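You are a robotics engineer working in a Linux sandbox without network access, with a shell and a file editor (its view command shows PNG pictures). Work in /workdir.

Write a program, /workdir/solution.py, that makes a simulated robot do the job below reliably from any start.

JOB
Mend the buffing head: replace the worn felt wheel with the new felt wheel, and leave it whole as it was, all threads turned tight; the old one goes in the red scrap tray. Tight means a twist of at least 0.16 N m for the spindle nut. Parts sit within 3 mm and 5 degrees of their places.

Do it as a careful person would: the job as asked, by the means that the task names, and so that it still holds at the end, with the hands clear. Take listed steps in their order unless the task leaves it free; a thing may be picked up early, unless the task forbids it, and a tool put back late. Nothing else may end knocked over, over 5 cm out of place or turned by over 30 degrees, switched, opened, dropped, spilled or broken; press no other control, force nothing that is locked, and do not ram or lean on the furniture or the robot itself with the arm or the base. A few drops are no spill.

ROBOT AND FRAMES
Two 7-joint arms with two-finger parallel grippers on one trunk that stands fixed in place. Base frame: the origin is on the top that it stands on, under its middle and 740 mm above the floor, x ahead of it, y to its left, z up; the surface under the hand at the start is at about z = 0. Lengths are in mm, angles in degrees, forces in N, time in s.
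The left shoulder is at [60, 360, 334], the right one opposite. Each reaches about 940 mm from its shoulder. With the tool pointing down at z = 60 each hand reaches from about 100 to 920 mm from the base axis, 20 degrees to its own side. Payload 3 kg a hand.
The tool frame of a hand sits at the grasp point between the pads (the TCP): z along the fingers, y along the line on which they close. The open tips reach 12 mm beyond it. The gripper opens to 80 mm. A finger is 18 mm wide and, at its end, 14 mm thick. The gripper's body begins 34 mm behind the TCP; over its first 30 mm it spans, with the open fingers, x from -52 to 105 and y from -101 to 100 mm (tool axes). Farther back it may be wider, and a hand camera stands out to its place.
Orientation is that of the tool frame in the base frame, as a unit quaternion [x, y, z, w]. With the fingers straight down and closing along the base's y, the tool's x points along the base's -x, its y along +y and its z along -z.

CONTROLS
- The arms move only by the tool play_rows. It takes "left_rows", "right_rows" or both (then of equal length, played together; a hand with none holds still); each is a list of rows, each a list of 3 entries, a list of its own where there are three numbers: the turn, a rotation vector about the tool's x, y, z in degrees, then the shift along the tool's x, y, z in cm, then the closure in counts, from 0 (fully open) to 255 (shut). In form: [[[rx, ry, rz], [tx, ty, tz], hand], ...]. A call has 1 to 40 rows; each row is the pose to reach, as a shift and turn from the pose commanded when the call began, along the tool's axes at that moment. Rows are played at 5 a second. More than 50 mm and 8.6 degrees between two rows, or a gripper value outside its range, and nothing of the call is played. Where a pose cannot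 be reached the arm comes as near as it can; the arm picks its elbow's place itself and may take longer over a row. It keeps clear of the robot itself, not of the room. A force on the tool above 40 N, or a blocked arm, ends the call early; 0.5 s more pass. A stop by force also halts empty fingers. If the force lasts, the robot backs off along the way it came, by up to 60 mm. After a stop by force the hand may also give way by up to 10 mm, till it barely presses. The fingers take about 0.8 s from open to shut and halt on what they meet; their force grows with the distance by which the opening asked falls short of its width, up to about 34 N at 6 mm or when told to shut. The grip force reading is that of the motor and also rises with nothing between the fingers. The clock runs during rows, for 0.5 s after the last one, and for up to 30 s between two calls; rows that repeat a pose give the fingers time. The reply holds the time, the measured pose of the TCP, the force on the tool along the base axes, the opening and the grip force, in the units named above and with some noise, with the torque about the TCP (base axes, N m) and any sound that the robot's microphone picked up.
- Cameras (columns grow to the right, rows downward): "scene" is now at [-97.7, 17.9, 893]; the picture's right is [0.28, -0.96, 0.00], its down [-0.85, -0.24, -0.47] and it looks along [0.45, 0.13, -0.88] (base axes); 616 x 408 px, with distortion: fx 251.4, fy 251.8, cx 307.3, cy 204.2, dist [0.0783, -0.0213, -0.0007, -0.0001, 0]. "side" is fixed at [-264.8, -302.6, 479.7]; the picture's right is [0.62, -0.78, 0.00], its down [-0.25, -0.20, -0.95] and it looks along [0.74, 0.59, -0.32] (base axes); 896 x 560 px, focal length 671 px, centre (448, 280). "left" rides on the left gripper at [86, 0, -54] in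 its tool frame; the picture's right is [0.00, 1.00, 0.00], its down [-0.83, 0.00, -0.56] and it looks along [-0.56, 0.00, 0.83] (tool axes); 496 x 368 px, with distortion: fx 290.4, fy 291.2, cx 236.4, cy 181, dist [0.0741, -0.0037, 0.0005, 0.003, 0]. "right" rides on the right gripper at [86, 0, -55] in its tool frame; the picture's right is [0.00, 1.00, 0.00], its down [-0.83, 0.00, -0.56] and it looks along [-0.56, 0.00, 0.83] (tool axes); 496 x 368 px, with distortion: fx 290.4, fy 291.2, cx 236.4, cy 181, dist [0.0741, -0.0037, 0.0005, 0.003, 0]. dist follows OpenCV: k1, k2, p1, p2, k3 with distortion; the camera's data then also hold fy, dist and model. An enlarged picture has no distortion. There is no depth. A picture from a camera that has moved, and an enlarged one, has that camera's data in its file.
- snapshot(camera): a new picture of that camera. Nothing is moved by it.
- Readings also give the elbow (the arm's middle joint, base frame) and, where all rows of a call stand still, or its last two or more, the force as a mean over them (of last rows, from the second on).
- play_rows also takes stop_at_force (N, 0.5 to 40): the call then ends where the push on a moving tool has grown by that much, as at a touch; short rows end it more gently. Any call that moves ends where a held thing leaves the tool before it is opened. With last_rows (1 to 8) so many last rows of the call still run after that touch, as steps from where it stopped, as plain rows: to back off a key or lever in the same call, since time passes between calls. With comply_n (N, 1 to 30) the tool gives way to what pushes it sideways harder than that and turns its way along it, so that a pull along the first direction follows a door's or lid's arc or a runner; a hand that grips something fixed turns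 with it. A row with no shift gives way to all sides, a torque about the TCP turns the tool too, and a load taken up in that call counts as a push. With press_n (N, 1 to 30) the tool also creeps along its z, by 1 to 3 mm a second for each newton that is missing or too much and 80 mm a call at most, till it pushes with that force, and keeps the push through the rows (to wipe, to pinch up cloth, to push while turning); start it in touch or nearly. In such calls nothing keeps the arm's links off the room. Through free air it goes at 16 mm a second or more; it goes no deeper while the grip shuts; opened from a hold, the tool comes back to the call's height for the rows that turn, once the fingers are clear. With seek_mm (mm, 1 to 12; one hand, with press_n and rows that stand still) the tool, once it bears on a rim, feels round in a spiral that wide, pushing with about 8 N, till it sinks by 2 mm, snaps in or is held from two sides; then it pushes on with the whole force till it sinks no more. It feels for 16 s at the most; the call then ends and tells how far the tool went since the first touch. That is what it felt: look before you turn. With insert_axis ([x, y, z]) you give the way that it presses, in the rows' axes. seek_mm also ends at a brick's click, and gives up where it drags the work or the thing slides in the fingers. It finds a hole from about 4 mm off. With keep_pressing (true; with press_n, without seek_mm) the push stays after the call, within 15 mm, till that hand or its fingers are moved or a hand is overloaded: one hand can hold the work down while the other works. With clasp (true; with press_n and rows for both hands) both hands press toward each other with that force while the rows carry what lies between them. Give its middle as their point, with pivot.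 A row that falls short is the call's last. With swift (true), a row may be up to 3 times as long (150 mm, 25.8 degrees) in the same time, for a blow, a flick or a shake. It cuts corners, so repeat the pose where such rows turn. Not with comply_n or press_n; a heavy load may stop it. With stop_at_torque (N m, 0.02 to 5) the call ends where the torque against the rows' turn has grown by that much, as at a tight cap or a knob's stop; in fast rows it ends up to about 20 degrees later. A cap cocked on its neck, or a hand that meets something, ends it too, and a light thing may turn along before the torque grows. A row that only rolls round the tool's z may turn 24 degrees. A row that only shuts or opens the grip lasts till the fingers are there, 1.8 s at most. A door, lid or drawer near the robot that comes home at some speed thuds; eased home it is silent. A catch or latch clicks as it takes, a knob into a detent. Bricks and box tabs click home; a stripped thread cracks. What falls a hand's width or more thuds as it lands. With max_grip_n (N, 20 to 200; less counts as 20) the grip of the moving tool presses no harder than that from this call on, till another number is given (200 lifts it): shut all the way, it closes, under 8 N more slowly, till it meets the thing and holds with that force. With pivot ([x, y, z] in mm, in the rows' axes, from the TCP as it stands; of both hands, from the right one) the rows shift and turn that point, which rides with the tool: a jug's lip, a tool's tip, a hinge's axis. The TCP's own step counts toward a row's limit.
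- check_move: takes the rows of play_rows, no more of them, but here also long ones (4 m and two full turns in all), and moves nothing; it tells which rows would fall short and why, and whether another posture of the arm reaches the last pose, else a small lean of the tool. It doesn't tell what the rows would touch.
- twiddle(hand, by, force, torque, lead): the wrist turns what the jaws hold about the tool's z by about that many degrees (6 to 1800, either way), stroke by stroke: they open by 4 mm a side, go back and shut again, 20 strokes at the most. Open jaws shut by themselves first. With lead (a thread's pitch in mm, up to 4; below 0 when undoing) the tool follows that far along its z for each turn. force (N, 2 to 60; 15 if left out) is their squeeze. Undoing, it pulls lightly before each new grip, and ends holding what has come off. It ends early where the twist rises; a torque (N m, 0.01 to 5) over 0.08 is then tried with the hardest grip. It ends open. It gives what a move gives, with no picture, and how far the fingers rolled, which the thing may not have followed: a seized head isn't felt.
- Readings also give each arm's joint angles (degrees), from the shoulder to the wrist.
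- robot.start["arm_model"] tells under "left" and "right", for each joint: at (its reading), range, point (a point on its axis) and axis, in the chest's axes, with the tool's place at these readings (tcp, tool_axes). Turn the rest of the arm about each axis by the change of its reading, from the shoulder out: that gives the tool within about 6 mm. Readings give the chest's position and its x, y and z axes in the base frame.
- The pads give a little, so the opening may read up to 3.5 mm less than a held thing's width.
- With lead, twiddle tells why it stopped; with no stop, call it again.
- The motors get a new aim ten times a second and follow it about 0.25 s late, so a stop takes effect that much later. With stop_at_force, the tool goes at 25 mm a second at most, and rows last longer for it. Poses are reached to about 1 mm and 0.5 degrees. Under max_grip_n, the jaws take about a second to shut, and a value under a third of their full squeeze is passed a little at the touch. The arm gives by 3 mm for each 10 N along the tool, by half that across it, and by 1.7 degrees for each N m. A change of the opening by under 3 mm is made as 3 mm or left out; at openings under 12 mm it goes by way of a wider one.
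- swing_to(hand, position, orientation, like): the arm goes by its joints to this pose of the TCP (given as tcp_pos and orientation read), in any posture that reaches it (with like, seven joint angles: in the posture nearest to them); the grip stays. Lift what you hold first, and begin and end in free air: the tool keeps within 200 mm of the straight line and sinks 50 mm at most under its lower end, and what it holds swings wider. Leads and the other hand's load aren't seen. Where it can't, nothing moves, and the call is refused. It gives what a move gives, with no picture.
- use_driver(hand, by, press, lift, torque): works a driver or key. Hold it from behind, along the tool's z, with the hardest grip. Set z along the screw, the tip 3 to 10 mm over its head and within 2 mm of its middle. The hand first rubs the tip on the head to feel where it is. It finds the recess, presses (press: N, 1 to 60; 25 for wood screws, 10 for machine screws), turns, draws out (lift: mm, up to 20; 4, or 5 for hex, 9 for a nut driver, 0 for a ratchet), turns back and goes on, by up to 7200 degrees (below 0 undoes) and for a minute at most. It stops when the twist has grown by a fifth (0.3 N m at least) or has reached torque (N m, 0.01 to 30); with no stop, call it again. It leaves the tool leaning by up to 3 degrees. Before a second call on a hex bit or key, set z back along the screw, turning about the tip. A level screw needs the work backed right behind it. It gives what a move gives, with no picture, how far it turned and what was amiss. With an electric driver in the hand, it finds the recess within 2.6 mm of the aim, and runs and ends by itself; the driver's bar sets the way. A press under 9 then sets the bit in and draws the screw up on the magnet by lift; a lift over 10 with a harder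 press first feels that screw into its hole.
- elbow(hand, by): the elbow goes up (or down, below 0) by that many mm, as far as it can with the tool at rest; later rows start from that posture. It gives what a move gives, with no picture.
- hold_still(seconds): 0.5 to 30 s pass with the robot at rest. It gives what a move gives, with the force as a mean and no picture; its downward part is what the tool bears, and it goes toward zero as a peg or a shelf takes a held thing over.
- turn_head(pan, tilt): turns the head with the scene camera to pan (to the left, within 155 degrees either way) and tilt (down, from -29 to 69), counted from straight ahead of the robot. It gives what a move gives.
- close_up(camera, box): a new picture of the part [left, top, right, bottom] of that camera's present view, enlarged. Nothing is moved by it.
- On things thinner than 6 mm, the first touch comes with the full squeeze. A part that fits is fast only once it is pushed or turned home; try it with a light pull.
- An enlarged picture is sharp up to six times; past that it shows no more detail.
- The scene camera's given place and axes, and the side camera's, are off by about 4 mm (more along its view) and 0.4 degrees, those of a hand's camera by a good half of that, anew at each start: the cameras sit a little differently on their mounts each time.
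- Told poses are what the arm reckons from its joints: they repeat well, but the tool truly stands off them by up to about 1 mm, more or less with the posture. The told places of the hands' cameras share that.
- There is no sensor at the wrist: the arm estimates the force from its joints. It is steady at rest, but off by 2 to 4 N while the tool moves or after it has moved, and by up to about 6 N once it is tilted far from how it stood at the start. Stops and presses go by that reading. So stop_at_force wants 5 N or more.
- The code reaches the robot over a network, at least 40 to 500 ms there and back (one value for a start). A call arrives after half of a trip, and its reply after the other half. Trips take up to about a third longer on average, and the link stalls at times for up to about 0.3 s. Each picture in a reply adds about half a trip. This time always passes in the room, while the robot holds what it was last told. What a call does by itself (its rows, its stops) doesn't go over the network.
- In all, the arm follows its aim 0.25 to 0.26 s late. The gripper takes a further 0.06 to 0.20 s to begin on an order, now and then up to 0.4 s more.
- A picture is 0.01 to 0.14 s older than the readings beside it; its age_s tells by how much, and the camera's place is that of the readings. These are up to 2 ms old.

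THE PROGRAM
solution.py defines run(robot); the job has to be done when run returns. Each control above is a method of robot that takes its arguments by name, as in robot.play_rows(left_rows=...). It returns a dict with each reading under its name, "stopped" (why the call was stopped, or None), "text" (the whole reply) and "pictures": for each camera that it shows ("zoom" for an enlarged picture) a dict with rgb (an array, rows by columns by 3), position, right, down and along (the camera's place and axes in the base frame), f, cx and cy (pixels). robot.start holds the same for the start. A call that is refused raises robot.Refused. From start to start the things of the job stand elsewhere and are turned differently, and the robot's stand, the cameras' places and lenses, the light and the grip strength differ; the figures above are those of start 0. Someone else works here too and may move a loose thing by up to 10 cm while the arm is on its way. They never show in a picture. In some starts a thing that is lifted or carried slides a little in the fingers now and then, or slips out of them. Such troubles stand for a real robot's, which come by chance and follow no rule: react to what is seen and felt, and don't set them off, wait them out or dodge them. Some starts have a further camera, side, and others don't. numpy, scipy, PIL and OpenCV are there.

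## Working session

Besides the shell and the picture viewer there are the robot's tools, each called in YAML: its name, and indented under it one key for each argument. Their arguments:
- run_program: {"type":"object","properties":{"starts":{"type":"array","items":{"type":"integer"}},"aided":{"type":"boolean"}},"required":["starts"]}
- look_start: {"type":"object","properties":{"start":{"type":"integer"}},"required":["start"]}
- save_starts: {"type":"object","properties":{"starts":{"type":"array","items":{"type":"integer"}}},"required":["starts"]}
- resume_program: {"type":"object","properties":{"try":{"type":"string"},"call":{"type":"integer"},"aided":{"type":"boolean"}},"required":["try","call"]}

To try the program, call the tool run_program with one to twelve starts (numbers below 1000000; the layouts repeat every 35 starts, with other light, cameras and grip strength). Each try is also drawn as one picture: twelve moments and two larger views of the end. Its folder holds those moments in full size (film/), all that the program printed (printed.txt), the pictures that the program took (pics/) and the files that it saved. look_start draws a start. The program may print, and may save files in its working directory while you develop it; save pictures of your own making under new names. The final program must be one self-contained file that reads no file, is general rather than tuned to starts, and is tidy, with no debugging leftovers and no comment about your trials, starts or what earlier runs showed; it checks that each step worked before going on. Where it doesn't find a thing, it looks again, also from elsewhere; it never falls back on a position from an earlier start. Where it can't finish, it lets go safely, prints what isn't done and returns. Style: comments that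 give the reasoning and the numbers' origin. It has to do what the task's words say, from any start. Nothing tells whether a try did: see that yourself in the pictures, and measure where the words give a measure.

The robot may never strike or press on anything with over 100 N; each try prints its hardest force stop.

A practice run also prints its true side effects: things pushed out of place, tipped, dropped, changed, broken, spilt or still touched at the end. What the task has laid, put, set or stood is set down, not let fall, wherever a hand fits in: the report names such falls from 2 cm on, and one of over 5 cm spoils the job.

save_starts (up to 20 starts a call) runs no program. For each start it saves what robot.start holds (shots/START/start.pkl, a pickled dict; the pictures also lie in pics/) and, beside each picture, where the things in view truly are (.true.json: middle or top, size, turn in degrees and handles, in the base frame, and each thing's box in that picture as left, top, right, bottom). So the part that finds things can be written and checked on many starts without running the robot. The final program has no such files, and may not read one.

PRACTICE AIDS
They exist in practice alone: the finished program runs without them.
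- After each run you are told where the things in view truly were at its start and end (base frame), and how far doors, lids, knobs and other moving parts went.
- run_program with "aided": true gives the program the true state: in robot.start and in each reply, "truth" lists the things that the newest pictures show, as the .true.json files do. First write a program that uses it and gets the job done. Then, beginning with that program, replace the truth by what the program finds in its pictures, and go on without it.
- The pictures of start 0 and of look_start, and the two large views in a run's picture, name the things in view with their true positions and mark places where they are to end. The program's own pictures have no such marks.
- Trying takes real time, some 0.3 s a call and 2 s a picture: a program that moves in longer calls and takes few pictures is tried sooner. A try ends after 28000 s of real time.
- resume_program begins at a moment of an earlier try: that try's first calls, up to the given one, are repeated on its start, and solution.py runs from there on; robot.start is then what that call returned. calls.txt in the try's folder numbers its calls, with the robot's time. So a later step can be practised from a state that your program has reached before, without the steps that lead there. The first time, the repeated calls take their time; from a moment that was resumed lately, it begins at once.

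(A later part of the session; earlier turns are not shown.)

```bash
cd /workdir && sed -n 1,330p src/e_job.py
```

```text
# --------------------------------------------------------------------- the job

TRAVEL = 215.0    # TCP height at which a held part passes 20 over the spindle's tip
OVER_ALL = 300.0  # and at which the fingers pass over the leaflet
MOST_LEAN = 45.0  # with the fingertips on the bench, the plug box is then 4 over it
BACK_LEAN = -20.0  # leaning the other way, the camera is 15 over it
TRAY_LEAN = 28.0  # at 38 the plug box behind the palm would land on the tray's rim
HEAD_SCORE = 0.09  # clutter scores up to 0.05, the head from 0.14
STRAY_MATCH = 0.68  # corners of clutter match a fallen part by up to two thirds
DRAG = 40.0       # one pull: enough to get a part off the head's foot, or a finger in behind it
ATTEMPTS = 6      # for each step
# Where a hand goes to look down on the bench, the two main places first.
LOOKOUTS = (("left", (400, 330)), ("right", (330, -40)), ("left", (330, 120)),
            ("left", (400, 520)), ("right", (400, -200)), ("right", (280, 160)))
X_AND_Y = np.eye(3)[:2]
WRIST = np.vstack([circle(58, 0, 8), circle(42, -42, 8), [[0, 0, -60]]])  # a joint's housing


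def grip_point(base, yaw, lean):
    """The TCP for a grip on a part whose underside has its middle at 'base'.

    The fingers' lowest corner stays 2 above what the part lies on. A leaning hand
    stands 2 back, which puts the middle of its pads on the part's diameter.
    """
    tilt = np.radians(abs(lean))
    return base + (12 * np.cos(tilt) + 9 * np.sin(tilt) + 2) * UP + 2 * lean / LEAN * heading(yaw)


def hand_points(tcps, yaws, leans, opening):
    """Points on the hand's outside, for many poses."""
    outline = np.vstack([HAND_BODY, *finger_outlines(min(opening, 80))])
    return tcps[:, None] + outline @ attitude(yaws, leans).transpose(0, 2, 1)


class Job:
    def __init__(self, robot):
        self.robot = robot
        self.arms = {side: Arm(robot, side) for side in ("left", "right")}
        self.arm = self.arms["left"]  # the one at work; the other stands aside
        self.bench = Bench()
        self.fallen = set()  # parts that may not lie flat
        # An arm's told pose is off by up to 1 with its posture. So each keeps one yaw
        # at the spindle, and its own measure of where the spindle stands.
        self.spindle_yaw, self.axis = {}, {}

    # ---- getting about

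    def use(self, side):
        for other in self.arms.values():
            if other.side != side:
                self.stand_aside(other)
        self.arm = self.arms[side]

    def sides_for(self, point):
        """Both hands, first the one whose shoulder is nearer to a point."""
        return ("left", "right") if point[1] > 0 else ("right", "left")

    def stand_aside(self, arm):
        if np.linalg.norm(arm.tcp - arm.rest) > 20:
            self.travel(arm.rest, 0, 0, arm)

    def route(self, tcp, yaw, lean, arm):
        """Poses that rise as far as the things on the way ask, cross, and come down to a pose."""
        room, along = self.bench.room(), np.linspace(0, 1, 25)
        for level in (TRAVEL, 255, OVER_ALL):
            ends = [at_height(end, max(end[2], level)) for end in (arm.tcp, tcp)]
            path = hand_points(np.linspace(*ends, len(along)), arm.yaw + along * (yaw - arm.yaw),
                               arm.lean + along * (lean - arm.lean), 80)
            if room(path).min() > 15:
                break
        return ([(ends[0], arm.yaw, arm.lean)] * bool(ends[0][2] > arm.tcp[2] + 3)
                + [(ends[1], yaw, lean)] + [(tcp, yaw, lean)] * bool(ends[1][2] > tcp[2]))

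    def travel(self, tcp, yaw, lean, arm=None):
        arm = arm or self.arm
        for pose in self.route(tcp, yaw, lean, arm):
            if arm.tcp[2] > TRAVEL - 15:
                arm.raise_elbow()
            if not arm.move(*pose):
                raise Retry("the hand didn't get where it was sent")

    def rise(self):
        self.arm.move(at_height(self.arm.tcp, max(self.arm.tcp[2], TRAVEL)), step=25)

    def rate(self, side, lean, opening, bases, without):
        """For a grip at each of these places: yaws, and their merits (-inf where it won't do).

        Room round the hand and travel left in the joints count alike, up to 25 of each.
        """
        joints, room = self.arms[side].joints, self.bench.room(without, bases[:, 2].min())
        rolls = np.arange(joints.limits[6, 0] + 29, joints.limits[6, 1] - 20, 15)
        yaws = joints.yaw_at(bases[:, None], rolls)
        tcps = grip_point(bases[:, None], yaws, lean).reshape(-1, 3)
        gap = room(hand_points(tcps, yaws.ravel(), lean, opening))
        merit = np.full(len(tcps), -np.inf)
        roomy = gap > 7
        if roomy.any():
            low, turns = tcps[roomy], yaws.ravel()[roomy]
            margin, wrists = joints.solve(low, turns, lean)
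            high = np.column_stack([low[:, :2], np.full(len(low), TRAVEL)])
            margin = np.minimum(margin, joints.solve(high, turns, lean)[0])
            gap = np.minimum(gap[roomy], room(wrists[:, :, None] + WRIST).min(1))
            # The real arm gains about 15 mm over this model by swinging its elbow.
            merit[roomy] = np.where((margin > -15) & (gap > 7),
                                    np.minimum(gap, 25) + np.minimum(margin, 25), -np.inf)
        # Two arms need about 240 between a hand and the other one's shoulder or hand.
        other = next(arm for arm in self.arms.values() if arm.side != side)
        apart = np.min([np.linalg.norm(bases[:, :2] - point[:2], axis=1)
                        for point in (other.joints.shoulder, other.rest)], 0)
        crowding = np.maximum(260 - apart, 0)[:, None]
        return yaws, merit.reshape(yaws.shape) - crowding - 0.03 * np.abs(rolls)

    def choose(self, side, lean, opening, bases, without, worth=0.0):
        """The best of these places and its yaw for a grip, as the robot confirms; else None.

        'worth' adds to the merits: one value for each place, or for each place and yaw.
        """
        yaws, merit = self.rate(side, lean, opening, bases, without)
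        merit += np.reshape(worth, (len(bases) if np.ndim(worth) else 1, -1))
        for _ in range(12):
            best = np.unravel_index(merit.argmax(), merit.shape)
            if merit[best] == -np.inf:
                break
            self.use(side)
            base, yaw = bases[best[0]], yaws[best]
            tcp = grip_point(base, yaw, lean)
            route = self.route(at_height(tcp, TRAVEL), yaw, lean, self.arm)
            if self.arm.reaches(route + [(tcp, yaw, lean), route[-1]]):
                return base, yaw
            merit[np.linalg.norm(bases - base, axis=1) < 50] -= 5  # its neighbours may fail alike
            merit[best] = -np.inf
        return None

    # ---- looking

    def look(self):
        view = self.arm.snapshot()
        self.bench.update(view)
        return view

    def look_from(self, side, xy):
        self.use(side)
        self.travel(at_height(xy, 330), 0, 35)
        return self.look()

    def look_over(self, point):
        """Look straight down on a point, or from as near as a hand gets with ease."""
        xy = np.clip(point[:2] + [39, 0], [280, -250], [500, 560])  # the TCP is 39 past the camera
        return self.look_from("left" if xy[1] > 120 else "right", xy)

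    def lookouts(self):
        """The places to look from, the nearest first."""
        return sorted(LOOKOUTS, key=lambda each: np.linalg.norm(self.arm.tcp[:2] - each[1]))

    def survey(self, part):
        """Find the head, the tray and a loose part, and map the free bench."""
        bench, scene = self.bench, View(self.robot.start["pictures"]["scene"])
        xy, score = find_head(scene)
        bench.head = xy if score > HEAD_SCORE else None
        bench.loose[part] = None
        bench.update(scene)
        best = HEAD_SCORE
        for count, lookout in enumerate(LOOKOUTS, 1):
            xy, score = find_head(self.look_from(*lookout))
            if score > best:
                bench.head, best = xy, score
            places = {"head": bench.head, "tray": bench.tray, part.name: bench.loose[part]}
            missing = [name for name, place in places.items() if place is None]
            if count >= 2 and not missing:
                return bench.fit_foot()
        raise Stuck("not found: " + ", ".join(missing))

    def inspect(self, part, point):
        """How a part lies near this point, from an enlarged picture; None if it isn't there."""
        view = self.look_over(point)
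        corners = view.pixels(point + block((-65, 65), (-65, 65), (0,)))
        box = np.array([corners.min(0), corners.max(0)], int).clip(0, view.rgb.shape[1::-1])
        if np.ptp(box, axis=0).min() > 40:
            view = self.arm.close_up(box.ravel().tolist())
        stray = self.bench.stray(view, part, distance_map(point) < 45)
        return stray if stray.match > STRAY_MATCH else None

    def search(self, part):
        """How a part lies, wherever it is. Each likely spot is checked from straight above."""
        bench, unchecked = self.bench, np.ones(GRID.shape[:2], bool)
        for lookout in [None] + self.lookouts():
            view = self.look_from(*lookout) if lookout else self.look()
            guess = bench.stray(view, part, unchecked)
            likely = bench.loose.setdefault(part), guess.middle if guess.match > 0.4 else None
            for point in likely:
                if point is not None and unchecked[cell_of(point)]:
                    stray = self.inspect(part, point)
                    if stray:
                        bench.loose[part] = bench.base_under(stray.middle)
                        return stray
                    unchecked &= distance_map(point) > 25
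        raise Retry("it is nowhere to be seen")

    def find(self, part):
        """Where a loose part lies flat. One that may have fallen is put to rights first."""
        if part in self.fallen or self.bench.loose.get(part) is None:
            stray = self.search(part)
            for _ in range(ATTEMPTS):
                settled = not stray.on_rim and (stray.free or self.bench.in_tray(stray.middle))
                if settled or not (self.regrip(part, stray) or self.drag(part, stray)):
                    break
                stray = self.search(part)
            self.fallen.discard(part)
        return self.bench.loose[part]

    def find_tray(self):
        for lookout in self.lookouts():
            if self.bench.tray is None:
                self.look_from(*lookout)
        if self.bench.tray is None:
            raise Stuck("the tray is nowhere to be seen")

    def shows(self, view, part, top):
        """Whether its top face shows there. The spindle may hide a third of it."""
        return face_share(view, part, (top - part.height * UP)[None])[0] > 0.4

    def pose_in_jaws(self, part):
        """The middle of the held part's top face, and its pitch about the closing line."""
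        arm = self.arm
        top = arm.tcp - grip_point(-part.height * UP, arm.yaw, arm.lean)
        closing = arm.axes[:, 1]
        top, pitch, _ = fit_rings(arm.close_up(arm.jaws_box), part, top,
                                  [heading(arm.yaw), UP, closing], [7, 8, 0], closing, 18)
        return top, pitch

    # ---- on the bench

    def pick(self, part, base, yaw, lean):
        """Take a part from the bench. It is looked at again from above and from close by."""
        arm = self.arm
        arm.set_jaws(part.opening)
        self.travel(at_height(base, TRAVEL), yaw, lean)
        self.look()
        seen = self.bench.loose[part]
        if seen is None or np.linalg.norm(seen - base) > 10:
            return  # it has been moved, so the grip is planned anew
        arm.move(grip_point(seen, yaw, lean) + 40 * UP, yaw, lean, step=30)
        view = arm.snapshot()
        top, _, _ = fit_rings(view, part, seen + part.height * UP, X_AND_Y, [7, 7])
        if not self.shows(view, part, top):
            self.rise()
            self.look()
            return
        self.grab(part, top - part.height * UP, yaw, lean)

    def grab(self, part, base, yaw, lean):
        """The last of the way down, slowly; then grip and lift."""
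        arm, tcp = self.arm, grip_point(base, yaw, lean)
        if not (arm.move(tcp + 20 * UP, yaw, lean, step=10, guard=10)
                and arm.move(tcp, yaw, lean, step=5, guard=10)):
            raise Retry("the fingers met something on the way down")
        arm.grip(part)
        self.bench.loose.pop(part, None)
        self.bench.free |= distance_map(base) < part.radius + 10
        self.rise()

    def regrip(self, part, stray):
        """Grip a fallen part as it lies and park it; False if no grip fits.

        One that stands on its rim is set down turned by 45. It then drops onto its
        face: even the collar, the stoutest, does so from 34 on.
        """
        base = self.bench.base_under(stray.middle)
        leans = [(lean, lean) for lean in (0, 20, LEAN, BACK_LEAN)]  # to grip and to park
        if stray.on_rim:
            base[2] += max(part.radius - 14, 0)  # for pads at its middle
            leans = [(0, MOST_LEAN), (MOST_LEAN, 0), (BACK_LEAN, BACK_LEAN + MOST_LEAN)]
        for (lean, then), side in itertools.product(leans, self.sides_for(base)):
            yaws, _ = self.rate(side, lean, part.opening, base[None], part)
            # The jaws have to close square to the axis of one on its rim, within 11.
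            askew = stray.on_rim & (np.abs(heading(yaws) @ stray.axis) < 0.98)
            plan = self.choose(side, lean, part.opening, base[None], part,
                               np.where(askew, -np.inf, 0))
            if plan:
                self.arm.set_jaws(part.opening)
                self.travel(at_height(base, TRAVEL), plan[1], lean)
                self.arm.move(grip_point(*plan, lean) + 70 * UP, step=30)
                self.grab(part, *plan, lean)
                self.park(part, then, part.side, part.lean)
                return True
        return False

    def plan_drag(self, part, stray, top):
        """The way to pull, and the place, yaw and lean for the fingertips; else None."""
        base = self.bench.base_under(stray.middle)
        # One on its rim goes along its axis only, or it would roll off.
        ways = np.array([stray.axis, -stray.axis]) if stray.on_rim else circle(1, count=12)
        path = base + DRAG * np.multiply.outer([0, 0.5, 1, 2], ways)
        space = self.bench.room(part, base[2])(path[:, :, None])
        passable = space[1:3].min(0) > np.minimum(space[0], part.radius) - 3
        # Toward open bench, away from the head, and toward the robot, away from the leaflet.
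        from_head = np.linalg.norm(path[..., :2] - self.bench.head, axis=-1)
        worth = (np.minimum(space, 50) + 0.3 * (from_head - path[..., 0]))[2:].sum(0)
        ways = [ways[i] for i in np.argsort(-worth) if passable[i]][:6]
        offsets = np.vstack([0 * UP, circle(0.6 * (not stray.on_rim), count=8)])
        starts = base + top * UP + part.radius * offsets
        leans = 20, 40, BACK_LEAN, 55, 0  # on top of a part, the hand can lean past MOST_LEAN
        for way, lean, side in itertools.product(ways, leans, self.sides_for(base)):
            _, at_end = self.rate(side, lean, 0, starts + DRAG * way, part)
            at_end -= 60 * (offsets @ way)[:, None]  # held near its front, it may rear up and jam
            plan = at_end.max() > -np.inf and self.choose(side, lean, 0, starts, part, at_end)
            if plan:
                return way, *plan, lean
        return None

    def drag(self, part, stray):
        """Pull a part toward the open with the shut fingertips on its top; False if there's no way.

        That needs far less room than a grip, and the pads hold better than the mat does.
        """
        plan = self.plan_drag(part, stray, 2 * part.radius if stray.on_rim else part.height)
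        if not plan:
            return False
        way, start, yaw, lean = plan
        arm, tcp = self.arm, grip_point(start, yaw, lean)
        arm.set_jaws(0)
        self.travel(at_height(tcp, TRAVEL), yaw, lean)
        arm.move(tcp + 60 * UP, step=30)
        if not arm.move(tcp - 9 * UP, step=4, guard=6):
            arm.move(arm.tcp - 2 * UP)  # the arm's give turns this into 5 to 8 N
            arm.move(arm.tcp + DRAG * way, step=3, guard=12)
            self.bench.loose[part] = self.bench.base_under(stray.middle + arm.tcp - tcp)
        self.rise()
```

```bash
cd /workdir && sed -n 330,650p src/e_job.py
```

```text
        self.rise()
        arm.set_jaws(80)
        return True

    def fetch(self, part, side, lean):
        """Get a loose part into this hand. If it lies awkwardly, another grip moves it first."""
        for _ in range(ATTEMPTS):
            base = self.find(part)
            for grip in dict.fromkeys([(side, lean), *itertools.product(self.arms, (0, 20, LEAN))]):
                plan = self.choose(*grip, part.opening, base[None], part)
                if plan:
                    self.pick(part, *plan, grip[1])
                    break
            else:
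                stray = self.search(part)
                self.fallen.add(part)
                if not self.regrip(part, stray):
                    self.drag(part, stray)
            if self.arm.load:
                if grip == (side, lean):
                    return
                self.park(part, grip[1], side, lean)
        raise Stuck("no hand gets at it")

    def set_down(self, part, base, lean):
        """Lower the held part till it touches, and only then let go."""
        arm, yaw = self.arm, self.arm.yaw
        tcp = grip_point(base, yaw, lean)
        arm.move(tcp + 45 * UP, yaw, lean, step=30)
        arm.move(tcp - 2 * UP, step=3, guard=6)  # as low as the fingertips can go
        if arm.tcp[2] > tcp[2] + 17:  # more than a slide or a tilt in the jaws can explain
            raise Retry("something is in the way under it")
        arm.release(part)
        self.bench.loose[part] = base
        self.rise()
        self.look()

    def park(self, part, lean, next_side, next_lean):
        """Set the held part on free bench, where the next grip can take it up again."""
        arm = self.arm
        for _ in range(ATTEMPTS):
            spots = np.insert(GRID[::12, ::12].reshape(-1, 2), 2, 0, axis=1)
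            space = self.bench.room()(spots[:, None]) - part.radius
            # Away from the other parts, which need room for a leaning hand, yet a short carry.
            apart = np.min([np.linalg.norm(spots - base, axis=1) for _, base in self.bench.placed()]
                           + [np.full(len(spots), 130)], 0)
            worth = 0.5 * apart + 0.5 * np.minimum(space, 45) - 0.08 * np.linalg.norm(
                spots[:, :2] - self.bench.head, axis=1)
            order = [i for i in np.argsort(-worth)
                     if space[i] > 18 and not self.bench.in_tray(spots[i])][:150]
            spots, worth = spots[order], worth[order]
            if order and (next_side != arm.side or abs(next_lean - lean) > 5):
                worth += 2 * self.rate(next_side, next_lean, part.opening, spots, None)[1].max(1)
            plan = order and self.choose(arm.side, lean, part.opening, spots, None, worth)
            if not plan:
                break
            spot, yaw = plan
            self.travel(at_height(spot, TRAVEL), yaw, lean)
            self.look()
            room = self.bench.room()
            hand = hand_points(grip_point(spot, yaw, lean)[None], [yaw], lean, 2 * part.radius + 14)
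            if room(spot[None]) > part.radius + 8 and room(hand)[0] > 4:
                return self.set_down(part, spot, lean)
        raise Stuck("there is no free place to put it")

    def tray_spots(self):
        """Places for a wheel on the tray's floor, and their worth: the middle is best."""
        spots = self.bench.tray_points(np.linspace(-20, 20, 5), (-10, 0, 10), TRAY_FLOOR)
        return spots, -0.15 * np.linalg.norm(spots - spots.mean(0), axis=1)

    def scrap(self):
        """Set the held wheel into the tray. False if this hand can't reach in, or it is gone."""
        arm = self.arm
        lean = min(arm.lean, TRAY_LEAN)
        for _ in range(ATTEMPTS):
            if self.bench.tray is None:
                return False
            spots, worth = self.tray_spots()
            plan = self.choose(arm.side, lean, WORN.opening, spots + 3 * UP, None, worth)
            if not plan:
                return False
            spot, yaw = at_height(plan[0], TRAY_FLOOR), plan[1]
            # Stop 90 short, so that the wheel doesn't hide the tray from the camera.
            before = self.bench.tray[0]
            self.travel(at_height(spot + 90 * heading(yaw) * (lean > 10), TRAVEL), yaw, lean)
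            self.look()
            if self.bench.tray is not None and np.linalg.norm(self.bench.tray[0] - before) < 5:
                self.travel(at_height(spot, TRAVEL), yaw, lean)
                self.set_down(WORN, spot, lean)
                return True
        raise Stuck("the tray doesn't stay put")

    # ---- at the spindle

    def over_spindle(self, part):
        side = part.side
        self.use(side)
        if side not in self.axis:
            lowest = WORN if part.lean else MOP
            base = at_height(self.bench.head, lowest.seat)
            plan = self.choose(side, part.lean, lowest.opening, base[None], STACK)
            if not plan:
                raise Stuck(f"the {side} hand has no room at the spindle")
            self.spindle_yaw[side] = plan[1]
        yaw = self.spindle_yaw[side]
        tcp = grip_point(at_height(self.axis.get(side, self.bench.head), 0), yaw, part.lean)
        self.travel(at_height(tcp, TRAVEL), yaw, part.lean)

    def seen_on_spindle(self, part):
        """The middle of the part's underside if it is uppermost on the spindle, else None."""
        self.over_spindle(part)
        self.arm.set_jaws(part.opening)
        view = self.arm.snapshot()
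        if part.side not in self.axis:
            home = at_height(self.bench.head, part.seat + part.height)
            top, _, _ = fit_rings(view, part, home, X_AND_Y, [5, 5] if self.axis else [10, 10])
            if not self.shows(view, part, top):
                raise Retry("it isn't to be seen on the spindle")
            self.axis[part.side] = self.bench.head = top[:2]
        else:
            midway = at_height(self.axis[part.side], (part.seat + TIP) / 2 + part.height)
            top, _, _ = fit_rings(view, part, midway, [UP], [(TIP - part.seat) / 2 + 2])
        return top - part.height * UP if self.shows(view, part, top) else None

    def reach_round(self, part, base):
        """Bring the open jaws down round a part on the spindle."""
        arm, yaw = self.arm, self.spindle_yaw[part.side]
        if base[2] < part.seat + part.slack:  # heights seen from above are rough; its seat is exact
            base = at_height(base, max(part.seat, base[2] if part is NUT else 0))
        tcp = grip_point(base, yaw, part.lean)
        for above in (20, 0):
            if not arm.move(tcp + above * UP, yaw, part.lean, step=5, guard=10):
                raise Retry("the fingers met something on the way down")

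    def slide(self, z, slack):
        """Run the held part along the spindle to this TCP height; True if it got within 'slack'.

        Where it binds, the chamfers push it toward the axis: ease off and follow that push.
        """
        arm = self.arm
        goal = at_height(arm.tcp, z)
        sense, unloaded = np.sign(z - arm.tcp[2]), arm.force
        for guard in (8, 9, 11, 13, 16):
            if arm.move(goal + sense * UP, step=3, guard=guard) or sense * (z - arm.tcp[2]) < slack:
                return True
            push = at_height(arm.force - unloaded, 0)
            goal = at_height(arm.tcp + push / max(np.linalg.norm(push), 3), z)
            arm.move(at_height(goal, arm.tcp[2] - 2 * sense), step=5)
        return False

    def unscrew(self, base):
        """Undo the nut till it is in the jaws. One call makes 2.5 of the 6 turns."""
        arm = self.arm
        for _ in range(ATTEMPTS):
            self.reach_round(NUT, base)
            arm.twiddle(by=-1800, lead=-PITCH)
            if arm.holds(NUT):
                arm.load = NUT
                return
            base = self.seen_on_spindle(NUT)
            if base is None:
                raise Retry("it is no longer on the spindle")
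        raise Stuck("it doesn't come off")

    def tighten(self):
        """Run the nut down till the twist stops it on its seat; 0.16 N m is asked for.

        The twist builds up to 0.27 over the last 30 degrees, and then the nut stands firm.
        The reading wavers by up to 0.15, so it takes 0.45 to be sure that it got there.
        Three calls are enough. If the pads slip in a fourth, it is home, and less will do.
        """
        for torque in (0.45, 0.45, 0.45, 0.45, 0.38, 0.31):
            reply = self.arm.twiddle(by=1800, lead=PITCH, torque=torque)
            self.arm.load = None
            base = self.seen_on_spindle(NUT)
            if base is None:
                raise Retry("it is no longer on the spindle")
            # A nut that jams on the way twists too, so it has to be seen within a turn of home.
            if "twist" in (reply["stopped"] or "") and base[2] < NUT.seat + PITCH:
                return
            self.reach_round(NUT, base)
        raise Stuck("it doesn't run down to its seat")

    # ---- the steps. Each starts with empty hands and looks for itself where its part is.

    def take_off(self, part):
        if self.bench.loose.get(part) is None:
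            base = self.seen_on_spindle(part)
            if base is not None:
                self.bench.loose.pop(part, None)
                if part is NUT:
                    self.unscrew(base)
                else:
                    self.reach_round(part, base)
                    self.arm.grip(part)
                if not self.slide(TRAVEL - 10, 3):
                    self.arm.release(part)
                    raise Retry("it sticks on the spindle")
                if part is not WORN:
                    self.park(part, part.lean, part.side, part.lean)
                elif not self.scrap():
                    self.park(part, self.arm.lean, "right", 0)
        self.find(part)

    def put_in_tray(self, part):
        """A tray close to the left shoulder may be in reach of the right hand only."""
        self.find_tray()
        if not self.bench.in_tray(self.find(part)):
            self.find_tray()
            spots, worth = self.tray_spots()
            grips = [("left", TRAY_LEAN), ("right", 0), ("right", TRAY_LEAN)]
            grip = next((grip for grip in grips
                         if self.choose(*grip, part.opening, spots + 3 * UP, part, worth)), None)
            if grip is None:
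                raise Stuck("no hand reaches into the tray")
            self.fetch(part, *grip)
            if not (self.scrap() and self.bench.in_tray(self.find(part))):
                raise Retry("it isn't seen in the tray")

    def check_tray(self, part):
        """Things may have been moved meanwhile, so only a fresh look counts."""
        self.bench.loose[part] = None
        self.put_in_tray(part)

    def put_on(self, part):
        base = None if self.bench.loose.get(part) is not None else self.seen_on_spindle(part)
        if base is None:
            self.fetch(part, part.side, part.lean)
            self.thread(part)
        else:
            self.bench.loose.pop(part, None)
            self.reach_round(part, base)
            self.arm.grip(part)
            if part is not NUT:
                self.slide(self.arm.tcp[2] - base[2] + part.seat - 1, part.slack)
        if part is NUT:
            return self.tighten()
        self.arm.release(part)
        base = self.seen_on_spindle(part)
        if base is None or base[2] > part.seat + part.slack:
            raise Retry("it isn't seen on its seat")

    def thread(self, part):
        """Bring the held part over the spindle, as it truly sits in the jaws, and down."""
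        arm, axis = self.arm, self.axis[part.side]
        # The nut only sinks as far as the thread's first turn, 7 under the tip.
        seat = TIP - 7 if part is NUT else part.seat
        for _ in range(2):
            self.over_spindle(part)
            yaw = self.spindle_yaw[part.side]
            top, pitch = self.pose_in_jaws(part)
            if abs(pitch) > 5:
                raise Retry("it has tipped in the jaws")
            lean = arm.lean - pitch * (abs(pitch) > 1.5)  # less than that is the fit's own error
            level = attitude(yaw, lean) @ arm.axes.T
            held = level @ (top - arm.tcp) - part.height * UP  # from the TCP to its underside
            for above in (9, 3):  # the joints' 0.7 of play stays put once they run one way
                arm.move(at_height(axis, TIP + above) - held, yaw, lean, step=5)
            if self.slide(seat - held[2] - 1, part.slack):
                return
            arm.move(at_height(arm.tcp, TRAVEL), step=5, guard=20)
        raise Retry("it doesn't go down the spindle")

    def step(self, action, part):
        for _ in range(ATTEMPTS):
            try:
                return action(part)
            except Retry as trouble:
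                print(f"{part.name}: {trouble}; trying again")
                self.free_hand(part)
        raise Stuck("too many attempts failed")

    def free_hand(self, part):
        """After a mishap: set down what is still held, and get the hand up and clear."""
        arm = self.arm
        self.fallen.add(part)
        for _ in range(ATTEMPTS):
            if arm.load and arm.holds(arm.load):
                with contextlib.suppress(Retry):
                    self.rise()
                    return self.park(part, arm.lean, part.side, part.lean)
        if arm.load and arm.holds(arm.load):
            raise Stuck("it can't be set down")
        arm.set_jaws(part.opening)
        self.rise()
        self.bench.loose.setdefault(part)
        self.look()

    def withdraw(self):
        """Leave both hands empty and clear. A part that is still held is lowered till it rests."""
        arm = self.arm
        try:
            if arm.load:
                part = arm.load
                arm.move(grip_point(at_height(arm.tcp, -5), arm.yaw, arm.lean), step=3, guard=6)
                arm.release(part)
            self.stand_aside(arm)
        except (Retry, self.robot.Refused) as trouble:
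            print(f"The {arm.side} hand isn't clear: {trouble}")


def run(robot):
    job = Job(robot)
    steps = [("find", job.survey, NEW),
             *[("take off", job.take_off, part) for part in (NUT, FLANGE, MOP, COLLAR, WORN)],
             ("scrap", job.put_in_tray, WORN),
             *[("fit", job.put_on, part) for part in (NEW, COLLAR, MOP, FLANGE, NUT)],
             ("check on", job.check_tray, WORN)]
    try:
        while steps:
            job.step(*steps[0][1:])
            steps.pop(0)
        print("The new wheel is on, the nut is tight and the worn wheel lies in the tray.")
    except (Stuck, robot.Refused) as trouble:
        print(f"Stopped at the {steps[0][2].name}: {trouble}.")
        print("Not done: " + "; ".join(f"{verb} the {part.name}" for verb, _, part in steps) + ".")
    job.withdraw()
```

```bash
cd /workdir && cat src/b_see.py
```

```text
# -------------------------------------------------------------------- pictures

# Colour classes as ranges of log(red/green), log(blue/green) and log brightness.
# The first two count from neutral grey and the third from the green bench mat,
# which serves as the reference card in every picture.
COLOURS = (
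    ("mat",    (-1.50, -0.33), (-0.75, -0.10), (-1.60, 0.90)),
    ("red",    (+0.38, +3.00), (-0.33, +0.40), (-1.50, 1.50)),
    ("blue",   (-0.36, -0.08), (-0.04, +0.35), (-0.80, 1.50)),
    ("black",  (-0.17, +0.14), (-0.16, +0.17), (-2.00, 0.55)),
    ("steel",  (-0.20, +0.17), (-0.20, +0.20), (+0.15, 3.00)),
    ("yellow", (-0.05, +0.55), (-3.00, -0.70), (-0.70, 1.80)),
    ("brass",  (-0.03, +0.45), (-0.95, -0.28), (-0.50, 2.20)),
    ("brass",  (-0.10, +0.20), (-0.50, -0.16), (+0.85, 2.20)),  # bleached by glare
    ("brown",  (+0.03, +0.45), (-0.50, -0.05), (-1.50, 0.55)),
    ("cream",  (-0.12, +0.17), (-0.28, +0.12), (+0.60, 3.00)))
GROUND = ["mat", "red"]          # what a part lies on when it is ready to be gripped
ANY_GROUND = GROUND + ["blue"]   # a fallen one may also lie on the head's foot
GREY_FROM_MAT = np.array([0.60, 0.33, 0.0])  # a grey thing's tone less the mat's
PLAIN_MAT = np.array([-0.60, -0.38, 4.0])    # the mat under white light

CELL = 2.0  # the bench map's grid, which covers what the two hands can reach
CORNER = np.array([-60.0, -420.0])
GRID = CORNER + CELL * np.moveaxis(np.mgrid[:420, :590], 0, -1)


class View:
    """One picture and its camera. 'error' is the camera's true minus told place."""

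    def __init__(self, picture, error=0.0):
        self.rgb = picture["rgb"].astype(np.float32)
        self.eye = np.asarray(picture["position"]) + error
        self.axes = np.array([picture[key] for key in ("right", "down", "along")])
        self.focal = np.array([picture["f"], picture.get("fy", picture["f"])])
        self.centre = np.array([picture["cx"], picture["cy"]])
        self.dist = picture.get("dist")
        self.clear = np.ones(self.rgb.shape[:2], np.float32)  # 0 where the view is blocked

        red, green, blue = cv2.split(cv2.GaussianBlur(self.rgb, (0, 0), 0.8) + 3)
        tone = np.log(np.dstack([red / green, blue / green, (red + green + blue) / 3]))
        mat = (tone[..., 0] < -0.3) & (tone[..., 1] < -0.12)
        mat_tone = np.median(tone[mat], 0) if mat.mean() > 0.02 else PLAIN_MAT
        self.tone = tone - mat_tone - GREY_FROM_MAT

    def pixels(self, points):
        local = (points - self.eye) @ self.axes.T
        # Points far outside the view are held there: the lens formula would fold them back.
        x, y = (np.clip(local[..., i] / np.maximum(local[..., 2], 1), -1.5, 1.5) for i in (0, 1))
        if self.dist is not None:
            k1, k2, p1, p2, k3 = self.dist
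            r2 = x * x + y * y
            gain = 1 + r2 * (k1 + r2 * (k2 + r2 * k3))
            x, y = (x * gain + 2 * p1 * x * y + p2 * (r2 + 2 * x * x),
                    y * gain + 2 * p2 * x * y + p1 * (r2 + 2 * y * y))
        return (np.stack([x, y], -1) * self.focal + self.centre).astype(np.float32)

    def sample(self, image, points):
        """The image's values at a 2-D array of points; 0 outside the picture."""
        return cv2.remap(image, self.pixels(points), None, cv2.INTER_LINEAR)

    def pixel_size(self, point):
        return np.linalg.norm(point - self.eye) / self.focal[0]

    def from_above(self, image, z):
        """The image redrawn on the bench grid, for things at height z."""
        return self.sample(image, np.dstack([GRID, np.full(GRID.shape[:2], z)]))

    def mask(self, colours):
        """1 where the picture has one of these colours."""
        return np.any([cv2.inRange(self.tone, *np.array(ranges).T)
                       for name, *ranges in COLOURS if name in colours], 0).astype(np.float32)

    def silhouette(self, solids):
        """1 where any of these convex solids, given by their corners, shows."""
        image = np.zeros_like(self.clear)
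        for corners in solids:
            hull = cv2.convexHull(np.rint(self.pixels(corners)).astype(np.int32))
            cv2.fillConvexPoly(image, hull, 1)
        return cv2.dilate(image, np.ones((7, 7)))

    def share(self, colours, z, inner, outer):
        """For each grid cell, the share of a level ring round it that has these colours.

        What can't be seen counts as a third, so that it neither proves nor refutes.
        """
        reach = int(outer / CELL) + 1
        radius = CELL * np.hypot(*np.mgrid[-reach:reach + 1, -reach:reach + 1])
        ring = ((radius >= inner) & (radius <= outer)).astype(np.float32)
        evidence = self.from_above((self.mask(colours) - 1 / 3) * self.clear, z)
        return np.clip(cv2.filter2D(evidence, -1, ring / ring.sum()) + 1 / 3, 0, 1)

    def mean_seen(self, values, points):
        """For each row of points, the mean of their values. A quarter may be out of sight."""
        seen = self.sample(self.clear, points)
        return (values * seen).sum(1) / np.maximum(seen.sum(1), 0.75 * seen.shape[1])

    def share_at(self, colours, points):
        """For each row of points, the share that has these colours."""
        return self.mean_seen(self.sample(self.mask(colours), points), points)


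def cell_of(points):
    """Grid indices of points, as a pair of arrays."""
    index = np.rint((np.asarray(points)[..., :2] - CORNER) / CELL).astype(int)
    return tuple(np.moveaxis(np.clip(index, 0, np.array(GRID.shape[:2]) - 1), -1, 0))


def distance_map(point):
    return np.linalg.norm(GRID - point[:2], axis=-1)


def peak(score):
    """The middle of a score map's highest patch, and the score there."""
    best = np.unravel_index(score.argmax(), score.shape)
    patch = (score >= 0.95 * score[best]) & (distance_map(GRID[best]) < 12)
    return GRID[patch].mean(0), score[best]


def peaks(score, count=6):
    """The highest patches of a score map that lie at least 20 apart."""
    for _ in range(count):
        xy, _ = peak(score)
        score = score * (distance_map(xy) > 20)
        yield xy


def find_head(view):
    """Where the spindle stands, and a score: a black nut over a yellow mop over a blue housing.

    The leaflet pictures all three, but only the real head has mat round it.
    """
    return peak(view.share(["black"], TIP, 6, 13) * view.share(["yellow"], FLANGE.seat, 22, 28)
                * view.share(["blue"], HOUSING[1] - 10, 36, 52) * view.share(["mat"], 0, 95, 115))


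def face_share(view, part, bases):
    """0 to 1 for each place: the part's colour shows on its top face, from hole to rim."""
    inset = max(2.5, 1.5 * view.pixel_size(bases[0]))
    return np.min([view.share_at([part.colour], bases[:, None] + circle(radius, part.height))
                   for radius in (8.5, part.radius - inset)], 0)


def likeness(view, part, bases):
    """0 to 1 for each place: the part's face shows, with mat or tray all round it."""
    out, blur = circle(1), max(3, 2.5 * view.pixel_size(bases[0]))
    # Its outline is the lower edge on the side that faces the camera, else the upper one.
    far = (view.eye - bases) @ out.T < 0
    around = bases[:, None] + (part.radius + blur) * out + far[..., None] * part.height * UP
    return face_share(view, part, bases) * view.share_at(GROUND, around)


def find_part(view, part, allowed):
    """The likeliest place for a part lying flat on the allowed cells, and its likeness."""
    score = (allowed * view.share([part.colour], part.height, 7.5, part.radius - 1.5)
             * (1 - view.share([part.colour], part.height, part.radius + 3, part.radius + 9)))
    found = []
    for xy in peaks(score):
        bases = at_height(xy, 0) + block(range(-4, 5), range(-4, 5), (0,))
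        match = likeness(view, part, bases)
        found.append((bases[match >= 0.97 * match.max()].mean(0)[:2], match.max()))
    return max(found, key=lambda each: each[1])


def outlines(part, axes, sight, grow):
    """For each direction of a part's axis, its outline as seen along 'sight', grown by 'grow'."""
    out = circle(1, count=48)[:, :2] @ np.linalg.svd([sight])[2][1:]  # square to the line of sight
    cos = np.abs(axes @ out.T).clip(0, 1)
    tangents = part.radius * np.sqrt(1 - cos ** 2) + part.height / 2 * cos + grow
    return (tangents[:, None] / np.maximum(out @ out.T, 1e-3)).min(2)[..., None] * out


class Stray(NamedTuple):
    """How a part lies that may have fallen."""
    match: float        # 0 to 1, how well the picture bears it out
    middle: np.ndarray
    axis: np.ndarray
    free: bool          # it touches nothing but mat or tray

    @property
    def on_rim(self):
        return self.axis[2] < 0.5


def find_stray(view, part, allowed, head):
    """The likeliest pose of a part that may lie flat, lean on something or stand on its rim."""
    axes = np.vstack([UP, circle(0.5, 0.866, 6), circle(1)[:12]])  # tilts of 0, 30 and 90
    heights = part.radius * np.hypot(*axes.T[:2]) + part.height / 2 * axes[:, 2]
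    # The leaflet is printed in the head's blue, so that is ground only where the head shows.
    at_head = view.silhouette([cylinder(at_height(head, 0), *shape) for shape in (FOOT, HOUSING)])
    ground = np.maximum(view.mask(GROUND), view.mask(["blue"]) * at_head)
    own = view.mask([part.colour]) * (1 - ground)
    # Outside its outline should be ground; something of another colour counts half.
    marks = np.dstack([own, 1 - ground, (ground + 1 - own) / 2])
    core = part.height, 0, 0.8 * part.radius
    score = (allowed * view.share([part.colour], *core) * (1 - view.share(ANY_GROUND, *core))
             * view.share(ANY_GROUND, part.height, part.radius + 5, part.radius + 12))
    shifts, found = block(range(-8, 9, 2), range(-8, 9, 2), (0,)), []
    for xy in peaks(score):
        point = at_height(xy, part.height)
        sight, blur = point - view.eye, max(2.5, 2 * view.pixel_size(point))
        # Each pose has its own height, so it stands elsewhere on the line of sight.
        middles = (point + np.outer(heights - point[2], sight / sight[2]))[:, None] + shifts
        inside, outside = (
            np.vstack(middles[:, :, None] + outlines(part, axes, sight, grow)[:, None])
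            for grow in (-blur, blur))
        within, without = view.sample(marks, inside), view.sample(marks, outside)
        step = view.sample(view.tone, inside) - view.sample(view.tone, outside)
        edge = np.abs(step).sum(-1) > 0.15
        # Highlights may bleach some of its colour, so that weighs less than its shape.
        match = (view.mean_seen(within[..., 0], inside) ** 0.5
                 * view.mean_seen(within[..., 1] * without[..., 2] * edge, outside)
                 * allowed[cell_of(np.vstack(middles))])
        match[:len(shifts)] += 0.02  # in doubt it lies flat
        best = match.argmax()
        axis, shift = divmod(best, len(shifts))
        found.append(Stray(match[best], middles[axis, shift], axes[axis],
                           view.share_at(GROUND, outside[[best]])[0] > 0.9))
    return max(found, key=lambda stray: stray.match)


def find_tray(view):
    """The largest red patch: its middle, its turn, and how far its size is off the tray's."""
    red = view.from_above(view.mask(["red"]) * view.clear, TRAY_RIM - 4) > 0.5
    red = cv2.morphologyEx(red.astype(np.uint8), cv2.MORPH_CLOSE, np.ones((3, 3)))
    count, labels, stats, _ = cv2.connectedComponentsWithStats(red)
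    if count < 2:
        return None, 0, np.inf
    cells = GRID[labels == 1 + stats[1:, cv2.CC_STAT_AREA].argmax()]
    xy, size, turn = cv2.minAreaRect(cells.astype(np.float32))
    if size[0] < size[1]:
        size, turn = size[::-1], turn + 90
    return np.array(xy), turn, np.abs(size - TRAY_SIZE).max()


def best_fit(score, spans, steps):
    """Maximise score(candidates, coarse): over a grid, then finely from its best points and 0."""
    grid = np.array(list(itertools.product(
        *[np.arange(-span, span + step / 2, step) for span, step in zip(spans, steps)])))
    coarse = np.concatenate([score(grid[i:i + 2000], True) for i in range(0, len(grid), 2000)])
    simplex = np.vstack([np.zeros(len(steps)), 0.5 * np.diag(steps)])
    fits = [minimize(lambda x: -score(x[None], False)[0], first, method="Nelder-Mead",
                     options={"initial_simplex": first + simplex, "xatol": 0.03, "fatol": 2e-4})
            for first in [0 * grid[0], *grid[np.argsort(-coarse)[:5]]]]
    found = min(fits, key=lambda fit: fit.fun)
    return found.x, -found.fun


def visible_edges(part, eye):
    """Points on a part's circular edges that show from 'eye', and their outward directions.

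    Both are counted from the middle of its top face.
    """
    out = circle(1, count=48)
    side, above = out @ eye, eye[2]
    bore_end = part.bore * out - (part.height - part.bore_chamfer) * UP
    sight = eye - bore_end
    at_mouth = bore_end + sight * (part.height - 2 * part.bore_chamfer) / sight[:, 2:]
    edges = (  # radius, depth under the top face, where it shows
        (part.radius - part.chamfer, 0, side < np.inf),
        (part.radius, part.chamfer, side + 0.8 * above > part.radius),
        (part.radius, part.height - part.chamfer, side > part.radius + 4),
        (part.bore + part.bore_chamfer, 0, side < np.inf),
        (part.bore, part.bore_chamfer, side < 0.8 * above),
        (part.bore, part.height - part.bore_chamfer, np.hypot(*at_mouth.T[:2]) < part.bore - 0.5))
    return (np.vstack([radius * out[shows] - depth * UP for radius, depth, shows in edges]),
            np.vstack([out[shows] for _, _, shows in edges]))


def fit_rings(view, part, top, shifts, spans, pitch_axis=UP, pitch_span=0.0):
    """Fit a part's circular edges to the picture.

    The middle of its top face is sought from 'top', along the unit vectors 'shifts'
    as far as 'spans', and its pitch about 'pitch_axis' within 'pitch_span'.
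    Returns that middle, the pitch and the mean contrast across the edges.
    """
    points, normals = visible_edges(part, view.eye - top)
    # Edges are felt for this far to each side, in mm: at least a good part of a pixel.
    pixel = view.pixel_size(top)
    gaps = {True: max(0.8, 1.5 * pixel), False: max(0.22, 0.8 * pixel)}
    # Logarithms let edges on the black nut count as much as those on bright steel.
    logs = {coarse: np.log(8 + cv2.GaussianBlur(view.rgb, (0, 0), 0.6 * gap / pixel))
            for coarse, gap in gaps.items()}
    count = len(shifts)

    def score(x, coarse):
        middle = top + x[:, :count] @ np.array(shifts)
        pitch = x[:, count:].sum(1, keepdims=True)
        turn = Rotation.from_rotvec(pitch * pitch_axis, degrees=True).as_matrix()
        inside, outside = (middle[:, None] + (points + gap * normals) @ turn.transpose(0, 2, 1)
                           for gap in (-gaps[coarse], gaps[coarse]))
        step = view.sample(logs[coarse], outside) - view.sample(logs[coarse], inside)
        seen = view.sample(view.clear, outside) * view.sample(view.clear, inside)
        # The root keeps a few strong stray edges from outvoting many faint true ones.
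        contrast = np.linalg.norm(step, axis=-1) ** 0.5
        return (contrast * seen).sum(1) / np.maximum(seen.sum(1), len(points) / 2)

    steps = [1.0] * count
    if pitch_span:
        spans, steps = [*spans, pitch_span], steps + [3.0]
    x, contrast = best_fit(score, spans, steps)
    return top + x[:count] @ np.array(shifts), x[count:].sum(), contrast


# Edges of a fully open finger's dark pad in the tool frame: two ends and the
# direction toward the brighter side. The other finger is its mirror image.
PAD_EDGES = (((9, 41, 9.87), (9, 47.5, 9.87), (0, 0, 1)),
             ((9, 49.55, -4), (9, 49.55, 8), (0, 1, 0)),
             ((7, 49.15, -4.57), (-7, 49.15, -4.57), (0, 1, 0)),
             ((-9, 41, -4.92), (-9, 47, -4.92), (0, 0, -1)))


def camera_error(picture, tcp, axes):
    """How far a hand camera sits off its told place, in tool axes.

    It can be several mm, more than the parts' chamfers forgive. The open fingers
    are a target of known shape at the very distance where precision counts.
    """
    view = View(picture)
    points = np.vstack([np.linspace(a, b, 10) for a, b, _ in PAD_EDGES])
    normals = np.repeat([normal for _, _, normal in PAD_EDGES], 10, axis=0)
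    points, normals = (np.vstack([each, each * [1, -1, 1]]) for each in (points, normals))
    greys = {coarse: cv2.GaussianBlur(view.rgb.mean(2), (0, 0), blur)
             for coarse, blur in ((True, 2.0), (False, 0.7))}

    def score(errors, coarse):
        bright, dark = (
            view.sample(greys[coarse], tcp + (points + gap * normals - errors[:, None]) @ axes.T)
            for gap in np.array([1, -1]) * (1.0 if coarse else 0.35))
        return (np.sign(bright - dark) * np.abs(bright - dark) ** 0.5).mean(1)

    return best_fit(score, [8, 8, 8], [1.0, 1.0, 1.0])[0]
```

```bash
cd /workdir && cat t14.py; echo ------; cat t16.py; echo ------; cat t24.py; echo -----; cat mk.sh; cat ed.py; cat sm.sh; ls shots | tr '\n' ' '; ls runs | tail -5
```

```text
# offline: which fallen places near the head have a grip / a drag, by the planner
from off import *
from multiprocessing import Pool
cv2.setNumThreads(1)
def mkjob(run):
    n=int(run.split('start')[1]); st=pickle.load(open(f'shots/{n%35}/start.pkl','rb'))
    class R: start=st
    job=Job(R); b=job.bench; b.loose[NEW]=None
    fs=[f for f in sorted(glob.glob(run+'/pics/0[0-3][0-9]_*.png')) if 'side' not in f and 'zoom' not in f]
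    sc=View(load(run+'/pics/000_scene.png')); b.head=np.array([365.,210]); b.update(sc)
    o=Off(run,n%35)
    for f in [f for f in fs if '/000_' not in f][:5]:
        name=os.path.basename(f)[:-4]; b.update(o.view(name,name[4:],80)[1])
    b.fit_foot(); return job
if __name__=='__main__':
  def one(run):
    job=mkjob(run); b=job.bench; res={}
    pts=np.array([[*(b.head+[x,y]),0] for x in range(-160,161,16) for y in range(-160,161,16)],float)
    hs=b.heights(None)
    for P in (COLLAR,WORN):
        ok=[b.base_under(p) for p in pts if np.linalg.norm(p[:2]-b.head)<170 and hs[distance_map(p)<P.radius].max()<=8 and not b.in_tray(p)]
        ok=np.array(ok)
        for side in job.arms:
            for lean in (-25,-15,0,20,38,45):
                m=np.full(len(ok),-np.inf)
                for z in (0,8):
                    i=ok[:,2]==z
                    if i.any(): m[i]=job.rate(side,lean,P.opening,ok[i],P)[1].max(1)
                res[P.name,side,lean]=m>-np.inf
        res[P.name]=ok-at_height(b.head,0)
    return res
  runs=sorted(glob.glob('runs/019_*'))
  R=Pool(2).map(one,runs); pickle.dump(R,open('v/t14.pkl','wb'))
  for P in (COLLAR,WORN):
    for L in ([0],[20],[38],[45],[-15],[-25],[0,20,38],[0,20,45],[0,45,-25],[0,20,45,-25],[0,20,38,45,-15,-25]):
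        print(P.name,L,np.mean(np.concatenate([np.any([r[P.name,s,l] for s in('left','right') for l in L],0) for r in R])).round(2))
  ims=[]
  for P in (COLLAR,WORN):
    for r in R[:6]:
        im=np.zeros((220,220,3),np.uint8); a=np.any([r[P.name,s,l] for s in('left','right') for l in (0,20,45)],0); c=np.any([r[P.name,s,l] for s in('left','right') for l in (-25,-15)],0)
        for p,x,y in zip(r[P.name],a,c): cv2.circle(im,(int(110-p[1]*.6),int(110-p[0]*.6)),3,(0,200,0) if x else (0,200,255) if y else (0,0,255),-1)
        ims.append(im)
  cv2.imwrite('v/a.png',np.vstack([np.hstack(ims[:6]),np.hstack(ims[6:])]))
------
from t14 import *
def one(run):
    job=mkjob(run); b=job.bench; out=[]
    job.use=lambda s:None; job.route=lambda *a:[0]; 
    for a in job.arms.values(): a.reaches=lambda r:True
    b.free|=distance_map(b.loose[NEW])<45; b.loose={}
    rng=np.random.default_rng(int(run.split('start')[1])); hs=b.heights(None)
    cases=[(WORN,[410,323]) if '789' in run else (COLLAR,[414,153]) if '864' in run else (COLLAR,[417,123])]
    while len(cases)<7:
        P=[COLLAR,WORN,NUT][rng.integers(3)]; p=b.head+rng.uniform(60,125)*heading(rng.uniform(50,310))[:2]
        if hs[distance_map(p)<P.radius].max()<=8 and not b.in_tray(p): cases.append((P,p))
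    for P,p in cases:
        p=at_height(p,0); path=[np.round(p[:2]-b.head).astype(int).tolist()]; res='long'
        for k in range(6):
            base=b.base_under(p)
            if any(job.rate(s,l,P.opening,base[None],P)[1].max()>-np.inf for l in (0,20,38,-20) for s in job.arms): res='OK'; break
            plan=job.plan_drag(P,Stray(1,p,UP,False),P.height)
            if not plan: res='STUCK'; break
            p=p+DRAG*plan[0]; path.append((np.round(p[:2]-b.head).astype(int).tolist(),plan[3],int(np.linalg.norm(plan[1][:2]-base[:2])>1)))
        out.append('%s %s %s %s'%(run[-3:],P.name[:6],res,path))
    return '\n'.join(out)
print('\n'.join(Pool(2).map(one,sorted(glob.glob('runs/019_*')))))
------
from off import *
st=pickle.load(open('shots/17/start.pkl','rb'))
J=Joints(st,'left')
tcp,tool,pts,axes=J.forward(np.array([[2.5, 22.1, 33.7, 102.8, -2.2, 96.6, 17.6]]))
print(tcp.round(1)); print(pts.round(1)); print(axes.round(2)); print('tool-frame', ((pts[0]-tcp[0])@tool[0]).round(0))
ims=[]
for s in (17,0,21):
    st=pickle.load(open(f'shots/{s}/start.pkl','rb'))
    v=View(st['pictures']['scene'])
    G=np.moveaxis(np.mgrid[-200:900:2.,-900:1000:2.],0,-1)
    im=v.sample(v.rgb,np.dstack([G,np.zeros(G.shape[:2])])).astype(np.uint8)[::-1,::-1,::-1].copy()
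    for x in range(0,900,100): cv2.line(im,(0,(900-x)//2),(20,(900-x)//2),(0,255,255)); cv2.putText(im,str(x),(22,(900-x)//2+4),0,.4,(0,255,255))
    for y in range(-800,1000,200): cv2.line(im,((1000-y)//2,0),((1000-y)//2,15),(0,255,255)); cv2.putText(im,str(y),((1000-y)//2-10,28),0,.4,(0,255,255))
    ims.append(im)
cv2.imwrite('v/top.png',np.vstack(ims))
-----
#!/bin/bash
# mk.sh [dev.py ...] : build solution.py
cd /workdir; cat src/*.py "$@" > solution.py; python -m pyflakes solution.py 2>/dev/null; python -c "import solution"
def sub(p,*pairs):
    s=open(p).read()
    for a,b in zip(pairs[::2],pairs[1::2]):
        assert s.count(a)==1,(p,a,s.count(a)); s=s.replace(a,b)
    open(p,'w').write(s)
def between(p,a,b,new):
    s=open(p).read(); i=s.index(a); j=s.index(b,i); open(p,'w').write(s[:i]+new+s[j:])
#!/bin/bash
# summary of runs
for d in "$@"; do echo "== $d"; grep -E 'FIT.*dof[23]|again|heard|Stopped|None$|TEXT|END|Error|slide|STOP' $d/log.txt | grep -v 'row 1$' | awk '/slide/{sl=1} /FIT|again|END/{sl=0} {if($0~/STOP/){if(sl&&$0~/changed by/)printf "[stop]"; } else if($0!~/slide/) print}' | cut -c1-170; done
0 1 10 100 10386 1055 11 1176 12 1297 13 14 1418 15 16 17 18 19 2 20 21 217 22 23 24 25 2539 26 27 28 29 3 30 31 32 33 338 34 3660 4 459 4781 5 571 5902 6 692 7 7023 8 813 8144 9 9265 934 028_start62466
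028_start63764
028_start65062
028_start66342
029_start66342
```

```bash
cd /workdir && python t24.py && ls runs/028_start66342 runs/028_start66342/pics | head -40
```

```text
[[462.6  77.4 259.7]]
[[[ 60.2 360.  334. ]
  [ 60.2 360.  334. ]
  [179.  354.8 626.8]
  [240.5 306.3 601. ]
  [531.6  75.5 473.7]
  [531.6  75.5 473.7]
  [520.7  53.3 337.4]]]
[[[ 0.    0.   -1.  ]
  [ 0.04  1.   -0.  ]
  [-0.38  0.02 -0.93]
  [ 0.55  0.81 -0.21]
  [-0.64  0.57  0.51]
  [ 0.57  0.8  -0.18]
  [ 0.58 -0.24  0.78]]]
tool-frame [[ 417.  116.  244.]
 [ 417.  116.  244.]
 [ 514.  159.  -54.]
 [ 439.  136.  -81.]
 [  84.   27. -207.]
 [  84.   27. -207.]
 [   0.    0. -100.]]
runs/028_start66342:
calls.txt
film
film.png
pics
printed.txt
solution.py

runs/028_start66342/pics:
000_left.json
000_left.png
000_right.json
000_right.png
000_scene.json
000_scene.png
000_side.json
000_side.png
004_left.json
004_left.png
009_right.json
009_right.png
014_right.json
014_right.png
024_right.json
024_right.png
034_right.json
034_right.png
046_right.json
046_right.png
051_right.json
051_right.png
055_right.json
055_right.png
063_right.json
063_right.png
069_right.json
069_right.png
072_right.json
072_right.png
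081_right.json
```

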